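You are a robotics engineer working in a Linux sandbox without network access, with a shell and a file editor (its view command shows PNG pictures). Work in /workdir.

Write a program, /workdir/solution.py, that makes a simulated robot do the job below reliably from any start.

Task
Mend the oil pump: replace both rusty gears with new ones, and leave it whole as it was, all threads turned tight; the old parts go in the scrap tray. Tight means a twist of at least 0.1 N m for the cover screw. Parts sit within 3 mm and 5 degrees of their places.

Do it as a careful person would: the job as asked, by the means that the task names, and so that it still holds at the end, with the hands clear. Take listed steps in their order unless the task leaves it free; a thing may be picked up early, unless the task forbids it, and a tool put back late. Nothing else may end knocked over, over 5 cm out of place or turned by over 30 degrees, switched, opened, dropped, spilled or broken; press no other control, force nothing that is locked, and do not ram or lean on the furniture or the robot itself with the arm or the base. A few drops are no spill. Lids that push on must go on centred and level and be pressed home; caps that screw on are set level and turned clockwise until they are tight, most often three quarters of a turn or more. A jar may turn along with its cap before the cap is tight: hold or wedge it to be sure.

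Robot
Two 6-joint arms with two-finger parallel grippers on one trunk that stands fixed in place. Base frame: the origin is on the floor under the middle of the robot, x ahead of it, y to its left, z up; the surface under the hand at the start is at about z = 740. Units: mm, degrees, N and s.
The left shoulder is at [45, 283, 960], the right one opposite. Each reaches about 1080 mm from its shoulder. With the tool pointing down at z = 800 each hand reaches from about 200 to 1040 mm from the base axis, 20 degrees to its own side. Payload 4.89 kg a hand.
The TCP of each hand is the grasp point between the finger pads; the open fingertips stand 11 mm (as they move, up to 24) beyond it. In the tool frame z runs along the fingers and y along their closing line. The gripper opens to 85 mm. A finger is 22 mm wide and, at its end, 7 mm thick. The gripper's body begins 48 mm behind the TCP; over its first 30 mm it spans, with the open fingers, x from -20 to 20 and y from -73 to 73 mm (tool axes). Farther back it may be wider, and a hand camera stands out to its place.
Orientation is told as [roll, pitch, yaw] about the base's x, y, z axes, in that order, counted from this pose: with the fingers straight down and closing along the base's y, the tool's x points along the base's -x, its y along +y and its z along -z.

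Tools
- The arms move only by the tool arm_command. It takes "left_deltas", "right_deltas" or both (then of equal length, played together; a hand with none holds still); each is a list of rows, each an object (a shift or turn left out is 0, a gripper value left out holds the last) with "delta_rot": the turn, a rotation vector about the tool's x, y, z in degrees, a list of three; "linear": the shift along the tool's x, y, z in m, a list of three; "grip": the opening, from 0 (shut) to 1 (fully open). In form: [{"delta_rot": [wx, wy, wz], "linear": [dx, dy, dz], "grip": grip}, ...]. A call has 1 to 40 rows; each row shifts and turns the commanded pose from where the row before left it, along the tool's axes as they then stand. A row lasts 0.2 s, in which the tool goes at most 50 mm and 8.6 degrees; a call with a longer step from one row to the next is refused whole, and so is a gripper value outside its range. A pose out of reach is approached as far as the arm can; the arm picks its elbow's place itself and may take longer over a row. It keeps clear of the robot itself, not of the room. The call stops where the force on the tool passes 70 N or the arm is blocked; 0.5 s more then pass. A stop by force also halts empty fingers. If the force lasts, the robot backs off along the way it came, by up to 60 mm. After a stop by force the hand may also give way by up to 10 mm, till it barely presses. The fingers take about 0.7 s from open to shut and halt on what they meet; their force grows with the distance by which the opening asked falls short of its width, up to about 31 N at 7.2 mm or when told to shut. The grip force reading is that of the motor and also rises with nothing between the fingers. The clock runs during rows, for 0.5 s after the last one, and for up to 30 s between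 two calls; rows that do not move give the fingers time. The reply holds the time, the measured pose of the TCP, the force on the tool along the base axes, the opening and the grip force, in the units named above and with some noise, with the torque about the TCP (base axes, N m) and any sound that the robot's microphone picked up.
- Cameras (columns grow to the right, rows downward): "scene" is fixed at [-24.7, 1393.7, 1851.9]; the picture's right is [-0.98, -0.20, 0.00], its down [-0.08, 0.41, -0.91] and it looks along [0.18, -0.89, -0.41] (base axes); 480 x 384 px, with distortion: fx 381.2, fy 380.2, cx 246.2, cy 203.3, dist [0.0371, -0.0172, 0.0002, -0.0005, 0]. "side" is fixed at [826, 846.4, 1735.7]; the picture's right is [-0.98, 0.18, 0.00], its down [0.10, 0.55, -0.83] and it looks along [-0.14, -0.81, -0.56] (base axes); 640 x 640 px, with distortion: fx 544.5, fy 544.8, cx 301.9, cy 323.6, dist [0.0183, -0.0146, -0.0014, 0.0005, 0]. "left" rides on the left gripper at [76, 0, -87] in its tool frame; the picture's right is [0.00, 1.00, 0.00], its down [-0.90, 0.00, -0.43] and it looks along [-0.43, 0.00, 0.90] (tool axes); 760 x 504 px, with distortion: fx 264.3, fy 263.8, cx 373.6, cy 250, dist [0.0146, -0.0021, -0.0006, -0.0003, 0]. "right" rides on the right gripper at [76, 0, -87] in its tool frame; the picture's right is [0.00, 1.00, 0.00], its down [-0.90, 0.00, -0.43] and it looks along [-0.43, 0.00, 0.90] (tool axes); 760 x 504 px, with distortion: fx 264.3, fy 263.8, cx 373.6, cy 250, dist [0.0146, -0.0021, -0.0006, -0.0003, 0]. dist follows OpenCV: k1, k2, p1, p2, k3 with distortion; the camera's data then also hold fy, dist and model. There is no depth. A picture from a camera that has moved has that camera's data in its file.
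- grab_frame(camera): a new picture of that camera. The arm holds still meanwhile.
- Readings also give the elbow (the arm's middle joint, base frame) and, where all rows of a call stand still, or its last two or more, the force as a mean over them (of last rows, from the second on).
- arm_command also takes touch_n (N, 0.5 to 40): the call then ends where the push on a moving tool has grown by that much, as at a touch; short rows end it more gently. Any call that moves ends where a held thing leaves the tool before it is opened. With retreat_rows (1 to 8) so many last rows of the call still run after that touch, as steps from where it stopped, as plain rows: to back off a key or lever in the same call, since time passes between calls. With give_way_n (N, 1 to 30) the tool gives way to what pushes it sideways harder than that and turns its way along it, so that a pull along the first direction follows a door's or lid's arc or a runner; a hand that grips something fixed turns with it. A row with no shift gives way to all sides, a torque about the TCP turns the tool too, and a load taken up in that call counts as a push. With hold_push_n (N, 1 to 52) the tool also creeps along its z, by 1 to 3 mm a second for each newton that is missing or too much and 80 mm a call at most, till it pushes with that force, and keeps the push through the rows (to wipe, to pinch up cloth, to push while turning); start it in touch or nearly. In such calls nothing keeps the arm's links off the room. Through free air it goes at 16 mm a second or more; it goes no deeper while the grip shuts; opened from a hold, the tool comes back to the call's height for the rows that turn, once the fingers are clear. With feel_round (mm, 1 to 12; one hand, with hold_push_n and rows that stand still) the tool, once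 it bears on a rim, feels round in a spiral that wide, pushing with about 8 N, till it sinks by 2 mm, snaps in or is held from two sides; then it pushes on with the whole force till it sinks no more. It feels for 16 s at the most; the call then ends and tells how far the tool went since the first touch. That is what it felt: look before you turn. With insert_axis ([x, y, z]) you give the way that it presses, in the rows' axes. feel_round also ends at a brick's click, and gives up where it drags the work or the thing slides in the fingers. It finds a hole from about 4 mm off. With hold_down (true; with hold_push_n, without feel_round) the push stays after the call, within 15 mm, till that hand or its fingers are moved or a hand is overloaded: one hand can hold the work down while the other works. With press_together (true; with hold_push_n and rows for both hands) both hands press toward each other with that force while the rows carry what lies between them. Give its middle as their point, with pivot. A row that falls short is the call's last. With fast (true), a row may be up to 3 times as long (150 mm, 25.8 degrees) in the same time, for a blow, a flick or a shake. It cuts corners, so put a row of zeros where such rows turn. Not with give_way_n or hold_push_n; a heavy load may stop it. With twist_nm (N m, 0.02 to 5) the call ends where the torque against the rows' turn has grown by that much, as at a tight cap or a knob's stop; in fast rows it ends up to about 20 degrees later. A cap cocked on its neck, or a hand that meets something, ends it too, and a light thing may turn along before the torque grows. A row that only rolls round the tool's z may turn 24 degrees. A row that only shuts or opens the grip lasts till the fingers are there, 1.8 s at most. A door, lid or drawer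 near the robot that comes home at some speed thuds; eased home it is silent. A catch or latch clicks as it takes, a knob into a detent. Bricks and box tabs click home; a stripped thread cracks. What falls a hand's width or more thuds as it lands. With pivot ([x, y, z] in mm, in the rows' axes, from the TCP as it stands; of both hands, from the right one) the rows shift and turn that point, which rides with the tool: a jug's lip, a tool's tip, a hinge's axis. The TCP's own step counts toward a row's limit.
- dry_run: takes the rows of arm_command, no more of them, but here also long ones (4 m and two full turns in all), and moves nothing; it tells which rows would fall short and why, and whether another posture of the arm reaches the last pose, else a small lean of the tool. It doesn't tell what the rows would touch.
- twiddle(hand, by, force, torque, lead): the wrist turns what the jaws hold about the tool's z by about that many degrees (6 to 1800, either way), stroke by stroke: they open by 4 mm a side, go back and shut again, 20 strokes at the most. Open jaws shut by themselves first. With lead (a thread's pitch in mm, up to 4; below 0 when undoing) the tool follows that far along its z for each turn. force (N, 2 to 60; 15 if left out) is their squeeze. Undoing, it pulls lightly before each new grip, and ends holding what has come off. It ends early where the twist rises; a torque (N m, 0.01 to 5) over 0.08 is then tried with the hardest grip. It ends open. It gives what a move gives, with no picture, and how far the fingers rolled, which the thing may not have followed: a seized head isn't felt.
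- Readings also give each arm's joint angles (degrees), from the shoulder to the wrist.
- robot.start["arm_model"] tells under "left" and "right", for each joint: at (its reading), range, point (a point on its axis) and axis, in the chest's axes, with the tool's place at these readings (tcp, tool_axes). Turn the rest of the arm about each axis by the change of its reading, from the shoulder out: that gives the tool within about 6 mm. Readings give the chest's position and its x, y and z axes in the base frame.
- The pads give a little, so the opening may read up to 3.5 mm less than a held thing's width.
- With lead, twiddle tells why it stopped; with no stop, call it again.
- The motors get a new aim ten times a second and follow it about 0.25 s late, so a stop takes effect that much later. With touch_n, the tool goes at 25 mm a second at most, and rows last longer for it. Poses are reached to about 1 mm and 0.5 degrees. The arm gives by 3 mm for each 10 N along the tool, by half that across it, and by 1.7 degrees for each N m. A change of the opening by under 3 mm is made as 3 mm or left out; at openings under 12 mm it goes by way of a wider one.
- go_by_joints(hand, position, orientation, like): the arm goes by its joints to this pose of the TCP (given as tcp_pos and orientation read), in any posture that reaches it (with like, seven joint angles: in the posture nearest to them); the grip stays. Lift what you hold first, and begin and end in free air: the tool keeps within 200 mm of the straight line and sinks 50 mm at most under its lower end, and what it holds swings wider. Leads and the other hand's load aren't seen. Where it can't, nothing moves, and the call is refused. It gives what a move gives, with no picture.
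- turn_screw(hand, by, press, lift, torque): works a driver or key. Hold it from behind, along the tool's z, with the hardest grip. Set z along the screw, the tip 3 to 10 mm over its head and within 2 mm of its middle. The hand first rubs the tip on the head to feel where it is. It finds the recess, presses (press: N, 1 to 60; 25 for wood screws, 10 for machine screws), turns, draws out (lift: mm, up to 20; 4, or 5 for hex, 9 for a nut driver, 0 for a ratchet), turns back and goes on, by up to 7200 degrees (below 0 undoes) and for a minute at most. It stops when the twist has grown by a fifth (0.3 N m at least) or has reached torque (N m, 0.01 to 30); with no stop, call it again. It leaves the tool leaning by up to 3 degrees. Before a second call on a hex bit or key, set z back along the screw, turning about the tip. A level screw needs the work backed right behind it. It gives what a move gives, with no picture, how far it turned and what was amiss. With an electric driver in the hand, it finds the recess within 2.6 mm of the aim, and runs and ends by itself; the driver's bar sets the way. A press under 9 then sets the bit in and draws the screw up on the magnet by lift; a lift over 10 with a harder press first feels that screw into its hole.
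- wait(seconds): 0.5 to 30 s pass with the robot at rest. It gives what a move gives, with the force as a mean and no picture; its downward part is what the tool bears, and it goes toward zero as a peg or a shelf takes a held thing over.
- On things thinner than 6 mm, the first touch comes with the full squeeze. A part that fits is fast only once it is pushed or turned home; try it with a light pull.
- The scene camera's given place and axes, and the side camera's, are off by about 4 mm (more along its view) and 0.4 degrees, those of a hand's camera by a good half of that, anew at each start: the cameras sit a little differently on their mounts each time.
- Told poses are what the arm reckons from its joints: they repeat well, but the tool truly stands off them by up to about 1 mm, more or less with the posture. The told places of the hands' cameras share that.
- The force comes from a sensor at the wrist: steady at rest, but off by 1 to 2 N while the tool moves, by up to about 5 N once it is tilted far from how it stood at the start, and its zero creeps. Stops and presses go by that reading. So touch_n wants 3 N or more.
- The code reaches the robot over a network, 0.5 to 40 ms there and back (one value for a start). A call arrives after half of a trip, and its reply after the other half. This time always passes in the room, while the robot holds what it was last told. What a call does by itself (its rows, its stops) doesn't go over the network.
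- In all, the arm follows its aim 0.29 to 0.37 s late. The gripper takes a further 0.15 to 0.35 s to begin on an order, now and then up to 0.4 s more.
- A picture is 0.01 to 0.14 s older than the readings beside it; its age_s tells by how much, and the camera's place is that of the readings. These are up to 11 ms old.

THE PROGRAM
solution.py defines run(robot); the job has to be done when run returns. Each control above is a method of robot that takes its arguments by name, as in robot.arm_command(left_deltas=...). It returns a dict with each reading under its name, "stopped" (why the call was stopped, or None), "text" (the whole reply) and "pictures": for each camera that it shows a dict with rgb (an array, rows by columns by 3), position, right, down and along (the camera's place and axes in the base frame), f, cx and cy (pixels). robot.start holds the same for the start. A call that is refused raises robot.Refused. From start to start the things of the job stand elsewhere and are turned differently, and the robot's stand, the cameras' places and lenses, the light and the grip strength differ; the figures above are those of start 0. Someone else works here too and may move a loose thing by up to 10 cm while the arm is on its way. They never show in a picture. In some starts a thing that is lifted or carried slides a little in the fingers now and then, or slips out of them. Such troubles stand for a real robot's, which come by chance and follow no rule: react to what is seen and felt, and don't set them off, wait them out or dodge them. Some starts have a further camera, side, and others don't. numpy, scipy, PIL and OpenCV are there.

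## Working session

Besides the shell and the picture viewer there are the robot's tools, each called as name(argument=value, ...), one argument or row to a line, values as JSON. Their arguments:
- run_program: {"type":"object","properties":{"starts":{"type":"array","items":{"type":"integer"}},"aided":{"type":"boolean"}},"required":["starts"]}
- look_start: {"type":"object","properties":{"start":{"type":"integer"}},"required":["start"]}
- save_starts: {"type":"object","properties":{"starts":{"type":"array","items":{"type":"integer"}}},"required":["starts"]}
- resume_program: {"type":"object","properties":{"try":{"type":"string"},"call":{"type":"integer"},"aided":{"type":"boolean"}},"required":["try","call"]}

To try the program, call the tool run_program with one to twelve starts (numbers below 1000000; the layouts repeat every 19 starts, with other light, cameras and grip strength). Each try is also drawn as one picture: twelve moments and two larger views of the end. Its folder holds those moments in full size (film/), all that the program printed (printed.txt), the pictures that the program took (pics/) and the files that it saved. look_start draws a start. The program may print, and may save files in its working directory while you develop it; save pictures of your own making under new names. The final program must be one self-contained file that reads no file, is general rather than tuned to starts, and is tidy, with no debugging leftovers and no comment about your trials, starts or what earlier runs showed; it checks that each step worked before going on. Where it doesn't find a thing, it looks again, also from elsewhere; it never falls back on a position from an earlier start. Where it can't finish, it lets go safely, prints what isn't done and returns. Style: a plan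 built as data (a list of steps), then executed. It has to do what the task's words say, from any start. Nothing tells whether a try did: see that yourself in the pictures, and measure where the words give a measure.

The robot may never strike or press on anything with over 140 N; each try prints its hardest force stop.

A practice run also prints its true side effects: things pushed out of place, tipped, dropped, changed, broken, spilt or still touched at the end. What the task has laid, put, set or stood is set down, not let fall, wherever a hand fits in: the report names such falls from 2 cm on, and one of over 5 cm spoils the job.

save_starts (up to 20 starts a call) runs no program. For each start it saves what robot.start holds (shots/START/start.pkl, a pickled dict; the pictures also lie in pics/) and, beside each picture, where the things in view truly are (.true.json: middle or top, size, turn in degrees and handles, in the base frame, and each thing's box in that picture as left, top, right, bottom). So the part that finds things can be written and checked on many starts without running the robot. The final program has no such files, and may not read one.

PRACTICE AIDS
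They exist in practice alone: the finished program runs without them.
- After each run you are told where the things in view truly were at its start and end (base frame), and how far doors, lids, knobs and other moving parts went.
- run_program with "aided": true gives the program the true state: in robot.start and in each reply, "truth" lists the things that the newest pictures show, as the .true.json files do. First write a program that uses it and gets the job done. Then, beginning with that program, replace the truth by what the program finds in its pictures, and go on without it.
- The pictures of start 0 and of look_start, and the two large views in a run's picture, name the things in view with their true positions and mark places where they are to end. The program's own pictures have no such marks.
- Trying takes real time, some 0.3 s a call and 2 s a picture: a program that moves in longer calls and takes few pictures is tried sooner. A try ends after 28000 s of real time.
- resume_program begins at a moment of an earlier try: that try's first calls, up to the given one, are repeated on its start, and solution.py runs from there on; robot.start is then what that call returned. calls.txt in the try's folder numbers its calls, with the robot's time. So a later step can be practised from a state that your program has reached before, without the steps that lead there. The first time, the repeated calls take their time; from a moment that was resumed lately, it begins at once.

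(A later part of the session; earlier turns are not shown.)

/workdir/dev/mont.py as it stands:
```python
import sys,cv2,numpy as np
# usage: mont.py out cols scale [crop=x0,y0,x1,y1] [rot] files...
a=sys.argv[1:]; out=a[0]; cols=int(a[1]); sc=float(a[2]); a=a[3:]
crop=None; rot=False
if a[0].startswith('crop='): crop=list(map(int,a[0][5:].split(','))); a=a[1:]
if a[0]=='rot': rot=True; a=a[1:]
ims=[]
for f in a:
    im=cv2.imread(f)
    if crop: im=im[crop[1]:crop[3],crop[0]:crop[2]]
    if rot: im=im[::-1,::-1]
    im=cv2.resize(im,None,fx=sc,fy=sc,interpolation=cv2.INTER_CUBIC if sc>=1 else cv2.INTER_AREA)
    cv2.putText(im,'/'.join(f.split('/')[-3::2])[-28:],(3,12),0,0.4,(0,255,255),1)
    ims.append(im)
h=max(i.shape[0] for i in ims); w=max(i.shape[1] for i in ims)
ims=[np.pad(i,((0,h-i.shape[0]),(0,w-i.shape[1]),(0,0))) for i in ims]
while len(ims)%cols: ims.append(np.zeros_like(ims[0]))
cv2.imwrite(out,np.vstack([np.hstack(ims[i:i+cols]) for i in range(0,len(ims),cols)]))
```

```bash
cd /workdir && python3 dev/build.py final | grep -v -e "in top" -e unused; wc -l solution.py; awk 'length>120' solution.py | wc -l; grep -n -i -E "truth|open\(.*['\"](r|w|a)['\"]|pickle|json|debug|trial|start [0-9]|run [0-9]|TODO|_spy|note\(" solution.py; grep -n "#" solution.py | grep -v -- "# ----" | cut -c1-170; python3 -m pyflakes solution.py 2>&1 | head; md5sum solution.py; cp solution.py final_v2.py
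```

```text
1480 solution.py
0
18:CLEAR = 892.    # with the TCP this high, the hand and its load pass over the parts
84:    STEP, TURN, ROLL, ROWS = 38., 8.3, 23.9, 40          # per row, and rows per call
85:    GIVE = np.array([.15, .15, .3])                      # mm per N along the tool's axes
86:    WRIST, LINK, OFFSET, SPAN = 242., 100., 134., 807.   # the arm's build, and its easy stretch
87:    FINGER, PAD = 23.5, 11.                              # the fingers' end beyond the TCP; half their width
270:# Shapes are given in each part's own frame. The pump's x axis points at its single screw.
275:FOOT_COLOUR = np.array([.456, .463, .482])      # as a share of the cover's
278:SEATED, FREE = 807.2, 812.9       # heights of the screwdriver's tip in a screw that is home, and in a free one
281:GEAR_AREA = 1000.                 # of a lying gear, seen from above
282:DRIVER_AXIS = 17.                 # its height as it lies; then places along it:
284:DRIVER_SAG, DRIVER_DROOP = 3.5, turn([0., 6., 0.])      # its handle tapers, so it lies tip down
683:CREEP, SLOW = .035, .3      # paces, as shares of the arm's full speed
876:# Place and axes of the screwdriver, tip down, where the hands pass it to each other.
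961:    # The handle has three lobes: from behind, it only sits firmly where it is narrowest.
1020:        job.screws[index, 2] = SEATED       # till this work is done, it may stand as low as that
1140:        if stroker.stroke():        # it binds: a little way in again frees it
1443:AFTER_TROUBLE = [       # each with the try from which on it is done
python3.13: No module named pyflakes
4c6712d101fd545442051411b1556d6d  solution.py
```

run_program(
  starts=[520,521,522,523,524,525,526,527,528,529,530,531],
)

```text
start 520: the program ran to its end; ended at 1024 s after 379 calls; force stops 0; side effects: none; picture: runs/044_start520/film.png
truly, at the start (base frame, mm): new gear middle [668.0, 114.0, 768.0], turned -10.0 degrees; new gear middle [596.0, -25.0, 768.0], turned -27.0 degrees; pump cover middle [725.0, -38.0, 810.0], turned -135.0 degrees; cover screw middle [738.0, 6.0, 800.0], turned -135.0 degrees; cover screw middle [770.0, -26.0, 800.0], turned -135.0 degrees; cover screw middle [697.0, -66.0, 800.0], turned -135.0 degrees; scrap tray top [561.0, -148.0, 744.0], turned -123.0 degrees; leaflet middle [850.0, -213.0, 873.0], turned -133.0 degrees; stubby screwdriver middle [761.0, 168.0, 756.0], turned -118.0 degrees; scrap tray middle [561.0, -148.0, 755.0], turned -123.0 degrees; screw block middle [830.0, 117.0, 747.0], turned -135.0 degrees; rod heater timer middle [800.0, -764.0, 1050.0], turned to 0.0 degrees (shut 0.0, open 90.0); precombustion cup middle [940.0, 333.0, 749.0], turned -75.0 degrees
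truly, at the end (base frame, mm): new gear middle [717.0, -46.0, 784.0], turned 32.0 degrees; new gear middle [739.0, -25.0, 784.0], turned 8.0 degrees; pump cover middle [725.0, -38.0, 810.0], turned -136.0 degrees; cover screw middle [738.0, 6.0, 800.0], turned 88.0 degrees; cover screw middle [770.0, -26.0, 800.0], turned 73.0 degrees; cover screw middle [697.0, -66.0, 800.0], turned 117.0 degrees; rusty gear middle [539.0, -126.0, 762.0], turned -120.0 degrees; rusty gear middle [594.0, -156.0, 761.0], turned -40.0 degrees; scrap tray top [561.0, -148.0, 744.0], turned -123.0 degrees; stubby screwdriver middle [764.0, 168.0, 756.0], turned -119.0 degrees; screw block middle [830.0, 117.0, 747.0], turned -135.0 degrees; gear block middle [903.0, 73.0, 755.0], turned -143.0 degrees; scrap tray middle [561.0, -148.0, 755.0], turned -123.0 degrees; leaflet middle [850.0, -213.0, 873.0], turned -133.0 degrees; precombustion cup middle [940.0, 333.0, 749.0], turned -75.0 degrees; precombustion cup middle [995.0, 372.0, 749.0], turned -155.0 degrees
truly, parts that move: rod heater timer turns from 0 (shut) to 90 (open) degrees: 0 at the start, 0 to 0 on the way, 0 at the end
The pump is mended.

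start 521: the program ran to its end; ended at 1175 s after 455 calls; force stops 0; side effects: none; picture: runs/044_start521/film.png
truly, at the start (base frame, mm): new gear middle [729.0, 151.0, 768.0], turned 74.0 degrees; new gear middle [676.0, 122.0, 768.0], turned -141.0 degrees; pump cover middle [796.0, 33.0, 810.0], turned -135.0 degrees; cover screw middle [808.0, 77.0, 800.0], turned -135.0 degrees; cover screw middle [841.0, 45.0, 800.0], turned -135.0 degrees; cover screw middle [768.0, 4.0, 800.0], turned -135.0 degrees; scrap tray top [617.0, -78.0, 744.0], turned -149.0 degrees; stubby screwdriver middle [819.0, 247.0, 756.0], turned -113.0 degrees; scrap tray middle [617.0, -78.0, 755.0], turned -149.0 degrees; screw block middle [887.0, 187.0, 747.0], turned -135.0 degrees; precombustion cup middle [1011.0, 404.0, 749.0], turned -75.0 degrees; gear block middle [978.0, 152.0, 755.0], turned -136.0 degrees
truly, at the end (base frame, mm): new gear middle [810.0, 46.0, 784.0], turned 79.0 degrees; new gear middle [788.0, 24.0, 784.0], turned -115.0 degrees; pump cover middle [797.0, 32.0, 810.0], turned -135.0 degrees; cover screw middle [808.0, 77.0, 800.0], turned 85.0 degrees; cover screw middle [841.0, 45.0, 800.0], turned 24.0 degrees; cover screw middle [768.0, 4.0, 800.0], turned 87.0 degrees; rusty gear middle [596.0, -39.0, 762.0], turned 138.0 degrees; rusty gear middle [644.0, -101.0, 761.0], turned -55.0 degrees; scrap tray top [617.0, -78.0, 744.0], turned -149.0 degrees; stubby screwdriver middle [822.0, 248.0, 756.0], turned -115.0 degrees; screw block middle [887.0, 187.0, 747.0], turned -135.0 degrees; gear block middle [978.0, 152.0, 755.0], turned -136.0 degrees; scrap tray middle [617.0, -78.0, 755.0], turned -149.0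 degrees; leaflet middle [975.0, -93.0, 873.0], turned -137.0 degrees; precombustion cup middle [1065.0, 443.0, 749.0], turned -155.0 degrees; precombustion cup middle [1101.0, 495.0, 749.0], turned -100.0 degrees
undo screw 2: the screwdriver has shifted in the hand
undo screw 2: the screwdriver has shifted in the hand
fit new gear 1: a new gear slipped out of the left hand
tighten screw 3: the screwdriver has shifted in the hand
tighten screw 3: the screwdriver does not sit straight in the hand
The pump is mended.

start 522: the program ran to its end; ended at 999 s after 372 calls; force stops 0; side effects: none; picture: runs/044_start522/film.png
truly, at the start (base frame, mm): new gear middle [736.0, 95.0, 768.0], turned 102.0 degrees; new gear middle [678.0, 27.0, 768.0], turned 3.0 degrees; pump cover middle [796.0, -38.0, 810.0], turned -135.0 degrees; cover screw middle [808.0, 7.0, 800.0], turned -135.0 degrees; cover screw middle [841.0, -26.0, 800.0], turned -135.0 degrees; cover screw middle [768.0, -66.0, 800.0], turned -135.0 degrees; scrap tray top [611.0, -133.0, 744.0], turned -124.0 degrees; stubby screwdriver middle [891.0, 188.0, 756.0], turned -133.0 degrees; scrap tray middle [611.0, -133.0, 755.0], turned -124.0 degrees; screw block middle [887.0, 101.0, 747.0], turned -139.0 degrees; leaflet middle [906.0, -200.0, 873.0], turned -135.0 degrees; precombustion cup middle [1011.0, 333.0, 749.0], turned -75.0 degrees; gear block middle [965.0, 67.0, 755.0], turned -130.0 degrees
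truly, at the end (base frame, mm): new gear middle [810.0, -24.0, 784.0], turned 117.0 degrees; new gear middle [788.0, -46.0, 784.0], turned 31.0 degrees; pump cover middle [796.0, -38.0, 810.0], turned -134.0 degrees; cover screw middle [808.0, 7.0, 800.0], turned 76.0 degrees; cover screw middle [841.0, -26.0, 800.0], turned 117.0 degrees; cover screw middle [768.0, -66.0, 800.0], turned 84.0 degrees; rusty gear middle [588.0, -115.0, 762.0], turned -130.0 degrees; rusty gear middle [639.0, -149.0, 761.0], turned -37.0 degrees; scrap tray top [611.0, -133.0, 744.0], turned -124.0 degrees; stubby screwdriver middle [893.0, 186.0, 756.0], turned -135.0 degrees; screw block middle [887.0, 101.0, 747.0], turned -139.0 degrees; gear block middle [965.0, 67.0, 755.0], turned -130.0 degrees; precombustion cup middle [1011.0, 333.0, 749.0], turned -75.0 degrees; leaflet middle [906.0, -200.0, 873.0], turned -135.0 degrees; precombustion cup middle [1065.0, 373.0, 749.0], turned -155.0 degrees; scrap tray middle [611.0, -133.0, 755.0], turned -124.0 degrees
The pump is mended.

start 523: the program ran to its end; ended at 971 s after 364 calls; force stops 0; side effects: none; picture: runs/044_start523/film.png
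truly, at the start (base frame, mm): new gear middle [974.0, 139.0, 768.0], turned 20.0 degrees; new gear middle [699.0, 85.0, 768.0], turned 6.0 degrees; pump cover middle [725.0, -38.0, 810.0], turned -135.0 degrees; cover screw middle [697.0, -66.0, 800.0], turned -135.0 degrees; scrap tray top [548.0, -155.0, 744.0], turned -112.0 degrees; scrap tray middle [548.0, -155.0, 755.0], turned -112.0 degrees; stubby screwdriver middle [791.0, 211.0, 756.0], turned -121.0 degrees; leaflet middle [860.0, -192.0, 873.0], turned -132.0 degrees; screw block middle [823.0, 107.0, 747.0], turned -131.0 degrees
truly, at the end (base frame, mm): new gear middle [717.0, -46.0, 784.0], turned 27.0 degrees; new gear middle [739.0, -24.0, 784.0], turned 45.0 degrees; pump cover middle [725.0, -38.0, 810.0], turned -136.0 degrees; cover screw middle [738.0, 6.0, 800.0], turned 75.0 degrees; cover screw middle [770.0, -26.0, 800.0], turned 86.0 degrees; cover screw middle [697.0, -66.0, 800.0], turned 81.0 degrees; rusty gear middle [515.0, -136.0, 761.0], turned 168.0 degrees; rusty gear middle [584.0, -156.0, 761.0], turned -28.0 degrees; scrap tray top [548.0, -155.0, 744.0], turned -112.0 degrees; stubby screwdriver middle [794.0, 209.0, 756.0], turned -122.0 degrees; screw block middle [823.0, 107.0, 747.0], turned -131.0 degrees; precombustion cup middle [940.0, 333.0, 749.0], turned -75.0 degrees; gear block middle [891.0, 64.0, 755.0], turned -135.0 degrees; scrap tray middle [548.0, -155.0, 755.0], turned -112.0 degrees; leaflet middle [860.0, -192.0, 873.0], turned -132.0 degrees; precombustion cup middle [995.0, 372.0, 749.0], turned -155.0 degrees
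The pump is mended.

start 524: the program ran to its end; ended at 1028 s after 376 calls; force stops 0; side effects: none; picture: runs/044_start524/film.png
truly, at the start (base frame, mm): new gear middle [719.0, 67.0, 768.0], turned -166.0 degrees; new gear middle [1043.0, 87.0, 768.0], turned -140.0 degrees; pump cover middle [761.0, -73.0, 810.0], turned -135.0 degrees; cover screw middle [773.0, -29.0, 800.0], turned -135.0 degrees; cover screw middle [805.0, -61.0, 800.0], turned -135.0 degrees; cover screw middle [733.0, -102.0, 800.0], turned -135.0 degrees; scrap tray top [574.0, -191.0, 744.0], turned -161.0 degrees; scrap tray middle [574.0, -191.0, 755.0], turned -161.0 degrees; leaflet middle [911.0, -205.0, 873.0], turned -132.0 degrees; pin drawer middle [476.0, -730.0, 779.0], slid to 0.0 (shut 0.0, open 326.0)
truly, at the end (base frame, mm): new gear middle [775.0, -60.0, 784.0], turned -136.0 degrees; new gear middle [753.0, -82.0, 784.0], turned -112.0 degrees; pump cover middle [761.0, -74.0, 810.0], turned -135.0 degrees; cover screw middle [773.0, -29.0, 800.0], turned 88.0 degrees; cover screw middle [805.0, -61.0, 800.0], turned 72.0 degrees; cover screw middle [733.0, -102.0, 800.0], turned 82.0 degrees; rusty gear middle [569.0, -160.0, 762.0], turned -161.0 degrees; rusty gear middle [593.0, -217.0, 761.0], turned -74.0 degrees; scrap tray top [574.0, -191.0, 744.0], turned -161.0 degrees; stubby screwdriver middle [865.0, 175.0, 756.0], turned -117.0 degrees; screw block middle [864.0, 69.0, 747.0], turned -139.0 degrees; precombustion cup middle [975.0, 298.0, 749.0], turned -75.0 degrees; gear block middle [911.0, 20.0, 755.0], turned -135.0 degrees; scrap tray middle [574.0, -191.0, 755.0], turned -161.0 degrees; precombustion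 cup middle [1030.0, 337.0, 749.0], turned -155.0 degrees; leaflet middle [911.0, -205.0, 873.0], turned -132.0 degrees
truly, parts that move: pin drawer slides from 0 (shut) to 326 (open) mm: 0 at the start, 0 to 0 on the way, 0 at the end
The pump is mended.

start 525: the program ran to its end; ended at 1011 s after 366 calls; force stops 0; side effects: none; picture: runs/044_start525/film.png
truly, at the start (base frame, mm): new gear middle [729.0, 101.0, 768.0], turned 25.0 degrees; new gear middle [623.0, 17.0, 768.0], turned 117.0 degrees; pump cover middle [725.0, -38.0, 810.0], turned -135.0 degrees; cover screw middle [738.0, 6.0, 800.0], turned -135.0 degrees; cover screw middle [770.0, -26.0, 800.0], turned -135.0 degrees; cover screw middle [697.0, -66.0, 800.0], turned -135.0 degrees; scrap tray top [561.0, -93.0, 744.0], turned -164.0 degrees; leaflet middle [826.0, -224.0, 873.0], turned -133.0 degrees; scrap tray middle [561.0, -93.0, 755.0], turned -164.0 degrees; stubby screwdriver middle [792.0, 208.0, 756.0], turned -96.0 degrees; screw block middle [821.0, 104.0, 747.0], turned -140.0 degrees
truly, at the end (base frame, mm): new gear middle [739.0, -24.0, 784.0], turned 44.0 degrees; pump cover middle [726.0, -38.0, 810.0], turned -134.0 degrees; cover screw middle [738.0, 6.0, 800.0], turned 74.0 degrees; cover screw middle [770.0, -26.0, 800.0], turned 73.0 degrees; cover screw middle [697.0, -66.0, 800.0], turned 83.0 degrees; rusty gear middle [554.0, -50.0, 762.0], turned 116.0 degrees; rusty gear middle [583.0, -135.0, 761.0], turned -107.0 degrees; scrap tray top [561.0, -93.0, 744.0], turned -164.0 degrees; stubby screwdriver middle [795.0, 207.0, 756.0], turned -99.0 degrees; screw block middle [821.0, 104.0, 747.0], turned -140.0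 degrees; leaflet middle [826.0, -224.0, 873.0], turned -133.0 degrees; precombustion cup middle [940.0, 333.0, 749.0], turned -75.0 degrees; gear block middle [920.0, 91.0, 755.0], turned -139.0 degrees; precombustion cup middle [995.0, 372.0, 749.0], turned -155.0 degrees; scrap tray middle [561.0, -93.0, 755.0], turned -164.0 degrees; precombustion cup middle [1030.0, 425.0, 749.0], turned -100.0 degrees
The pump is mended.

start 526: the program ran to its end; ended at 1000 s after 370 calls; force stops 0; side effects: none; picture: runs/044_start526/film.png
truly, at the start (base frame, mm): new gear middle [1012.0, 200.0, 768.0], turned 13.0 degrees; new gear middle [741.0, 24.0, 768.0], turned 135.0 degrees; pump cover middle [796.0, -38.0, 810.0], turned -135.0 degrees; cover screw middle [808.0, 6.0, 800.0], turned -135.0 degrees; cover screw middle [841.0, -26.0, 800.0], turned -135.0 degrees; cover screw middle [768.0, -66.0, 800.0], turned -135.0 degrees; scrap tray top [642.0, -77.0, 744.0], turned -150.0 degrees; scrap tray middle [642.0, -77.0, 755.0], turned -150.0 degrees; stubby screwdriver middle [843.0, 197.0, 756.0], turned -106.0 degrees; leaflet middle [880.0, -254.0, 873.0], turned -137.0 degrees
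truly, at the end (base frame, mm): new gear middle [788.0, -46.0, 784.0], turned 31.0 degrees; new gear middle [810.0, -25.0, 784.0], turned 153.0 degrees; pump cover middle [796.0, -39.0, 810.0], turned -135.0 degrees; cover screw middle [808.0, 6.0, 800.0], turned 76.0 degrees; cover screw middle [841.0, -26.0, 800.0], turned 103.0 degrees; cover screw middle [768.0, -66.0, 800.0], turned 71.0 degrees; rusty gear middle [627.0, -47.0, 761.0], turned 117.0 degrees; rusty gear middle [666.0, -95.0, 761.0], turned -59.0 degrees; scrap tray top [642.0, -77.0, 744.0], turned -150.0 degrees; stubby screwdriver middle [846.0, 196.0, 756.0], turned -108.0 degrees; leaflet middle [880.0, -254.0, 873.0], turned -137.0 degrees; screw block middle [903.0, 96.0, 747.0], turned -138.0 degrees; precombustion cup middle [1011.0, 333.0, 749.0], turned -75.0 degrees; gear block middle [1024.0, 30.0, 755.0], turned -122.0 degrees; scrap tray middle [642.0, -77.0, 755.0], turned -150.0 degrees; precombustion cup middle [1065.0, 372.0, 749.0], turned -155.0 degrees
The pump is mended.

start 527: the program ran to its end; ended at 1082 s after 400 calls; force stops 0; side effects: none; picture: runs/044_start527/film.png
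truly, at the start (base frame, mm): new gear middle [886.0, 16.0, 768.0], turned 109.0 degrees; new gear middle [1024.0, 296.0, 768.0], turned 132.0 degrees; pump cover middle [796.0, 33.0, 810.0], turned -135.0 degrees; cover screw middle [808.0, 77.0, 800.0], turned -135.0 degrees; cover screw middle [841.0, 45.0, 800.0], turned -135.0 degrees; cover screw middle [768.0, 4.0, 800.0], turned -135.0 degrees; scrap tray top [651.0, -36.0, 744.0], turned -148.0 degrees; stubby screwdriver middle [753.0, 152.0, 756.0], turned -162.0 degrees; scrap tray middle [651.0, -36.0, 755.0], turned -148.0 degrees; screw block middle [899.0, 215.0, 747.0], turned -146.0 degrees; precombustion cup middle [1011.0, 404.0, 749.0], turned -75.0 degrees; leaflet middle [948.0, -123.0, 873.0], turned -136.0 degrees; gear block middle [961.0, 111.0, 755.0], turned -146.0 degrees
truly, at the end (base frame, mm): new gear middle [810.0, 46.0, 784.0], turned 153.0 degrees; new gear middle [788.0, 24.0, 784.0], turned 134.0 degrees; pump cover middle [796.0, 32.0, 810.0], turned -134.0 degrees; cover screw middle [808.0, 77.0, 800.0], turned 94.0 degrees; cover screw middle [841.0, 45.0, 800.0], turned 93.0 degrees; cover screw middle [768.0, 4.0, 800.0], turned 91.0 degrees; rusty gear middle [635.0, -1.0, 761.0], turned 126.0 degrees; rusty gear middle [677.0, -59.0, 761.0], turned -61.0 degrees; scrap tray top [651.0, -36.0, 744.0], turned -148.0 degrees; stubby screwdriver middle [755.0, 150.0, 756.0], turned -164.0 degrees; screw block middle [899.0, 215.0, 747.0], turned -146.0 degrees; gear block middle [961.0, 111.0, 755.0], turned -146.0 degrees; scrap tray middle [651.0, -36.0, 755.0], turned -148.0 degrees; leaflet middle [948.0, -123.0, 873.0], turned -136.0 degrees; precombustion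 cup middle [1011.0, 404.0, 749.0], turned -75.0 degrees
The pump is mended.

start 528: the program ran to its end; ended at 962 s after 367 calls; force stops 0; side effects: none; picture: runs/044_start528/film.png
truly, at the start (base frame, mm): new gear middle [789.0, 145.0, 768.0], turned -141.0 degrees; new gear middle [743.0, 79.0, 768.0], turned 14.0 degrees; pump cover middle [796.0, 33.0, 810.0], turned -135.0 degrees; cover screw middle [808.0, 77.0, 800.0], turned -135.0 degrees; cover screw middle [841.0, 45.0, 800.0], turned -135.0 degrees; cover screw middle [768.0, 4.0, 800.0], turned -135.0 degrees; scrap tray top [640.0, -98.0, 744.0], turned -128.0 degrees; scrap tray middle [640.0, -98.0, 755.0], turned -128.0 degrees; stubby screwdriver middle [840.0, 277.0, 756.0], turned -118.0 degrees; leaflet middle [940.0, -96.0, 873.0], turned -133.0 degrees
truly, at the end (base frame, mm): new gear middle [810.0, 46.0, 784.0], turned -134.0 degrees; new gear middle [788.0, 25.0, 784.0], turned 27.0 degrees; pump cover middle [796.0, 32.0, 810.0], turned -135.0 degrees; cover screw middle [808.0, 77.0, 800.0], turned 112.0 degrees; cover screw middle [841.0, 45.0, 800.0], turned 94.0 degrees; cover screw middle [768.0, 4.0, 800.0], turned 75.0 degrees; rusty gear middle [614.0, -69.0, 761.0], turned 149.0 degrees; rusty gear middle [671.0, -109.0, 761.0], turned -39.0 degrees; scrap tray top [640.0, -98.0, 744.0], turned -128.0 degrees; stubby screwdriver middle [843.0, 276.0, 756.0], turned -119.0 degrees; screw block middle [912.0, 205.0, 747.0], turned -131.0 degrees; scrap tray middle [640.0, -98.0, 755.0], turned -128.0 degrees; precombustion cup middle [1011.0, 404.0, 749.0], turned -75.0 degrees; gear block middle [954.0, 124.0, 755.0], turned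 -135.0 degrees; leaflet middle [940.0, -96.0, 873.0], turned -133.0 degrees; precombustion cup middle [1065.0, 443.0, 749.0], turned -155.0 degrees
The pump is mended.

start 529: the program ran to its end; ended at 1040 s after 390 calls; force stops 0; side effects: none; picture: runs/044_start529/film.png
truly, at the start (base frame, mm): new gear middle [912.0, 52.0, 768.0], turned 24.0 degrees; new gear middle [772.0, 151.0, 768.0], turned -136.0 degrees; pump cover middle [796.0, 33.0, 810.0], turned -135.0 degrees; cover screw middle [808.0, 77.0, 800.0], turned -135.0 degrees; cover screw middle [841.0, 45.0, 800.0], turned -135.0 degrees; cover screw middle [768.0, 4.0, 800.0], turned -135.0 degrees; scrap tray top [695.0, -86.0, 744.0], turned -133.0 degrees; scrap tray middle [695.0, -86.0, 755.0], turned -133.0 degrees; leaflet middle [939.0, -128.0, 873.0], turned -136.0 degrees; stubby screwdriver middle [873.0, 276.0, 756.0], turned -153.0 degrees
truly, at the end (base frame, mm): new gear middle [788.0, 25.0, 784.0], turned 68.0 degrees; new gear middle [810.0, 46.0, 784.0], turned -100.0 degrees; pump cover middle [796.0, 32.0, 810.0], turned -135.0 degrees; cover screw middle [808.0, 77.0, 800.0], turned 99.0 degrees; cover screw middle [841.0, 45.0, 800.0], turned 80.0 degrees; cover screw middle [768.0, 4.0, 800.0], turned 98.0 degrees; rusty gear middle [680.0, -67.0, 761.0], turned -43.0 degrees; rusty gear middle [721.0, -104.0, 761.0], turned -44.0 degrees; scrap tray top [695.0, -86.0, 744.0], turned -133.0 degrees; stubby screwdriver middle [875.0, 274.0, 756.0], turned -155.0 degrees; screw block middle [933.0, 222.0, 747.0], turned -131.0 degrees; precombustion cup middle [1011.0, 404.0, 749.0], turned -75.0 degrees; gear block middle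 [985.0, 133.0, 755.0], turned -129.0 degrees; scrap tray middle [695.0, -86.0, 755.0], turned -133.0 degrees; precombustion cup middle [1065.0, 443.0, 749.0], turned -155.0 degrees; leaflet middle [939.0, -128.0, 873.0], turned -136.0 degrees
The pump is mended.

start 530: the program ran to its end; ended at 1011 s after 368 calls; force stops 0; side effects: none; picture: runs/044_start530/film.png
truly, at the start (base frame, mm): new gear middle [756.0, 63.0, 768.0], turned 125.0 degrees; new gear middle [829.0, 136.0, 768.0], turned -124.0 degrees; pump cover middle [867.0, 33.0, 810.0], turned -135.0 degrees; cover screw middle [879.0, 77.0, 800.0], turned -135.0 degrees; cover screw middle [911.0, 45.0, 800.0], turned -135.0 degrees; cover screw middle [839.0, 4.0, 800.0], turned -135.0 degrees; scrap tray top [684.0, -20.0, 744.0], turned -142.0 degrees; scrap tray middle [684.0, -20.0, 755.0], turned -142.0 degrees; pin drawer middle [582.0, -624.0, 779.0], slid to 0.0 (shut 0.0, open 326.0)
truly, at the end (base frame, mm): new gear middle [859.0, 25.0, 784.0], turned 171.0 degrees; new gear middle [880.0, 46.0, 784.0], turned -99.0 degrees; pump cover middle [867.0, 33.0, 810.0], turned -135.0 degrees; cover screw middle [879.0, 77.0, 800.0], turned 82.0 degrees; cover screw middle [911.0, 45.0, 800.0], turned 81.0 degrees; cover screw middle [839.0, 4.0, 800.0], turned 88.0 degrees; rusty gear middle [665.0, 10.0, 761.0], turned 129.0 degrees; rusty gear middle [707.0, -41.0, 761.0], turned -55.0 degrees; scrap tray top [684.0, -20.0, 744.0], turned -142.0 degrees; stubby screwdriver middle [918.0, 277.0, 756.0], turned -132.0 degrees; screw block middle [945.0, 196.0, 747.0], turned -133.0 degrees; precombustion cup middle [1081.0, 404.0, 749.0], turned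 -75.0 degrees; gear block middle [1041.0, 136.0, 755.0], turned -141.0 degrees; precombustion cup middle [1136.0, 443.0, 749.0], turned -155.0 degrees; scrap tray middle [684.0, -20.0, 755.0], turned -142.0 degrees; precombustion cup middle [1172.0, 495.0, 749.0], turned -100.0 degrees
truly, parts that move: pin drawer slides from 0 (shut) to 326 (open) mm: 0 at the start, 0 to 0 on the way, 0 at the end; rod heater timer turns from 0 (shut) to 90 (open) degrees: 0 at the start, 0 to 0 on the way, 0 at the end
The pump is mended.

start 531: the program ran to its end; ended at 1024 s after 372 calls; force stops 0; side effects: none; picture: runs/044_start531/film.png
truly, at the start (base frame, mm): new gear middle [811.0, 87.0, 768.0], turned -47.0 degrees; new gear middle [737.0, 61.0, 768.0], turned 136.0 degrees; pump cover middle [796.0, -38.0, 810.0], turned -135.0 degrees; cover screw middle [808.0, 7.0, 800.0], turned -135.0 degrees; cover screw middle [841.0, -26.0, 800.0], turned -135.0 degrees; cover screw middle [768.0, -66.0, 800.0], turned -135.0 degrees; scrap tray top [628.0, -64.0, 744.0], turned -143.0 degrees; leaflet middle [894.0, -247.0, 873.0], turned -134.0 degrees; stubby screwdriver middle [878.0, 210.0, 756.0], turned -158.0 degrees; scrap tray middle [628.0, -64.0, 755.0], turned -143.0 degrees; screw block middle [905.0, 130.0, 747.0], turned -138.0 degrees; pin drawer middle [511.0, -695.0, 779.0], slid to 0.0 (shut 0.0, open 326.0)
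truly, at the end (base frame, mm): new gear middle [810.0, -24.0, 784.0], turned -27.0 degrees; new gear middle [788.0, -46.0, 784.0], turned 171.0 degrees; pump cover middle [797.0, -38.0, 810.0], turned -135.0 degrees; cover screw middle [808.0, 7.0, 800.0], turned 76.0 degrees; cover screw middle [841.0, -26.0, 800.0], turned -95.0 degrees; cover screw middle [768.0, -66.0, 800.0], turned 71.0 degrees; rusty gear middle [612.0, -36.0, 762.0], turned -144.0 degrees; rusty gear middle [654.0, -84.0, 761.0], turned -52.0 degrees; scrap tray top [628.0, -64.0, 744.0], turned -143.0 degrees; stubby screwdriver middle [879.0, 207.0, 756.0], turned -160.0 degrees; screw block middle [905.0, 130.0, 747.0], turned -138.0 degrees; leaflet middle [894.0, -247.0, 873.0], turned -134.0 degrees; precombustion cup middle [1011.0, 333.0, 749.0], turned -75.0 degrees; gear block middle [961.0, 61.0, 755.0], turned -125.0 degrees; precombustion cup middle [1065.0, 373.0, 749.0], turned -155.0 degrees; scrap tray middle [628.0, -64.0, 755.0], turned -143.0 degrees
truly, parts that move: pin drawer slides from 0 (shut) to 326 (open) mm: 0 at the start, 0 to 0 on the way, 0 at the end
The pump is mended.
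```

```bash
cd /workdir && for s in 525 521; do cat runs/044_start$s/printed.txt; ls runs/044_start$s/pics | wc -l; done; grep -n grab runs/044_start525/calls.txt | awk '{printf "%s ",$1}' | sed 's/[0-9]*://g'; echo; ls runs/044_start525/pics/*.png | xargs -n1 basename | tr '\n' ' '
```

```text
The pump is mended.
98
undo screw 2: the screwdriver has shifted in the hand
undo screw 2: the screwdriver has shifted in the hand
fit new gear 1: a new gear slipped out of the left hand
tighten screw 3: the screwdriver has shifted in the hand
tighten screw 3: the screwdriver does not sit straight in the hand
The pump is mended.
116
2 4 6 8 10 12 14 41 68 94 125 127 129 131 133 145 147 149 151 153 158 164 166 171 177 179 181 183 198 200 202 204 217 219 221 228 234 237 248 263 277 291 310 330 365 
000_left.png 000_right.png 000_scene.png 000_side.png 002_left.png 005_left.png 007_left.png 009_left.png 012_left.png 014_left.png 017_left.png 052_left.png 091_left.png 124_left.png 161_left.png 163_left.png 165_left.png 168_left.png 170_left.png 183_left.png 185_left.png 187_left.png 189_left.png 191_left.png 197_left.png 203_left.png 205_left.png 211_left.png 217_left.png 219_left.png 221_left.png 223_left.png 239_left.png 242_left.png 244_left.png 246_left.png 260_left.png 262_left.png 264_left.png 271_left.png 278_left.png 281_left.png 292_left.png 309_left.png 324_left.png 338_left.png 359_left.png 380_left.png 417_left.png 
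```

View /workdir/runs/044_start521/film.png

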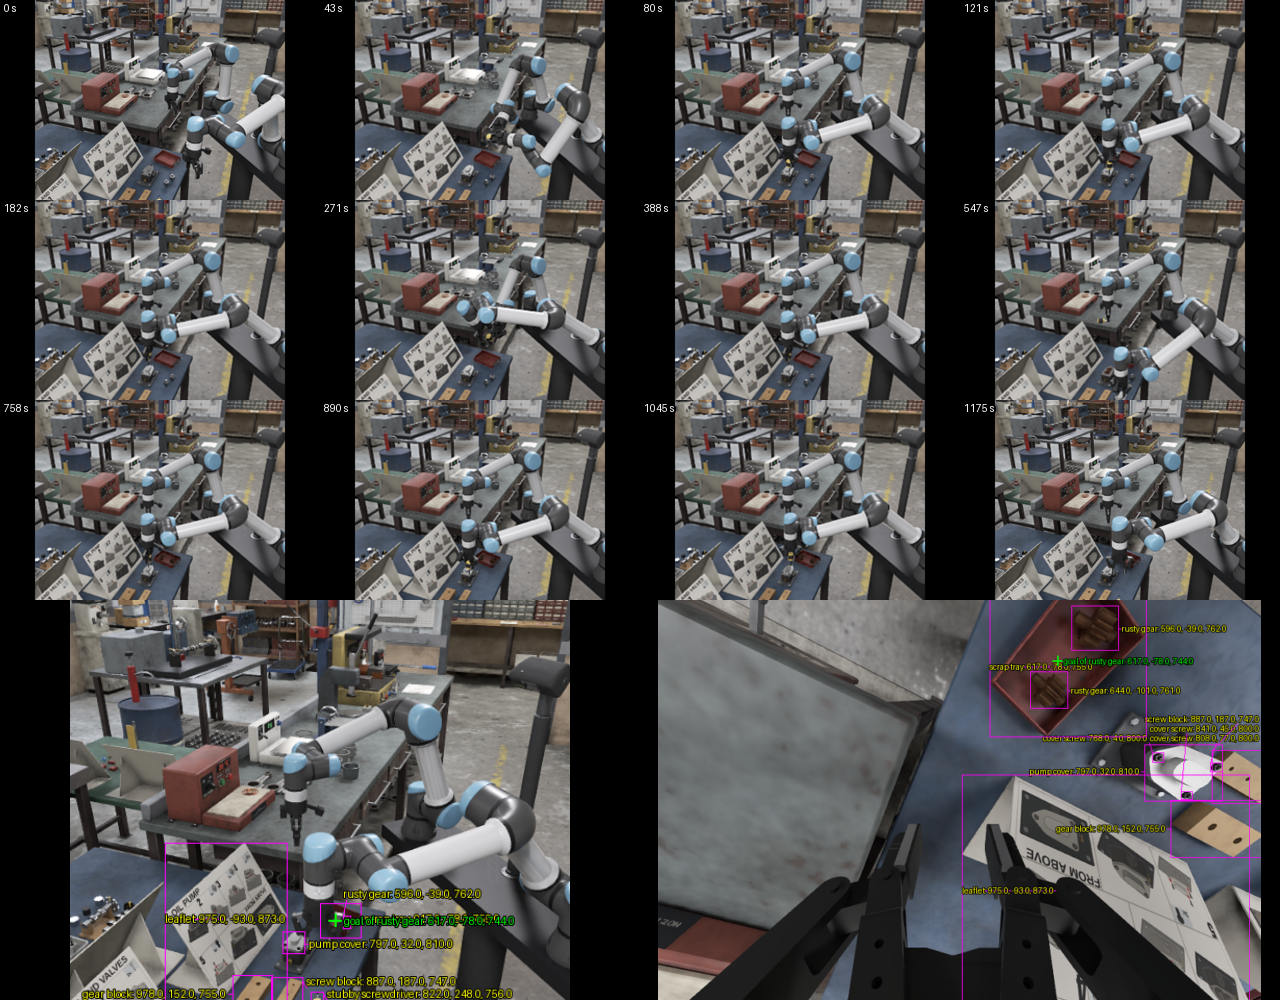

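```bash
cd /workdir && P=runs/044_start525/pics && python3 dev/mont.py /tmp/m.png 2 1 $P/260_left.png $P/262_left.png $P/264_left.png $P/417_left.png
```

```text
(no output)
```

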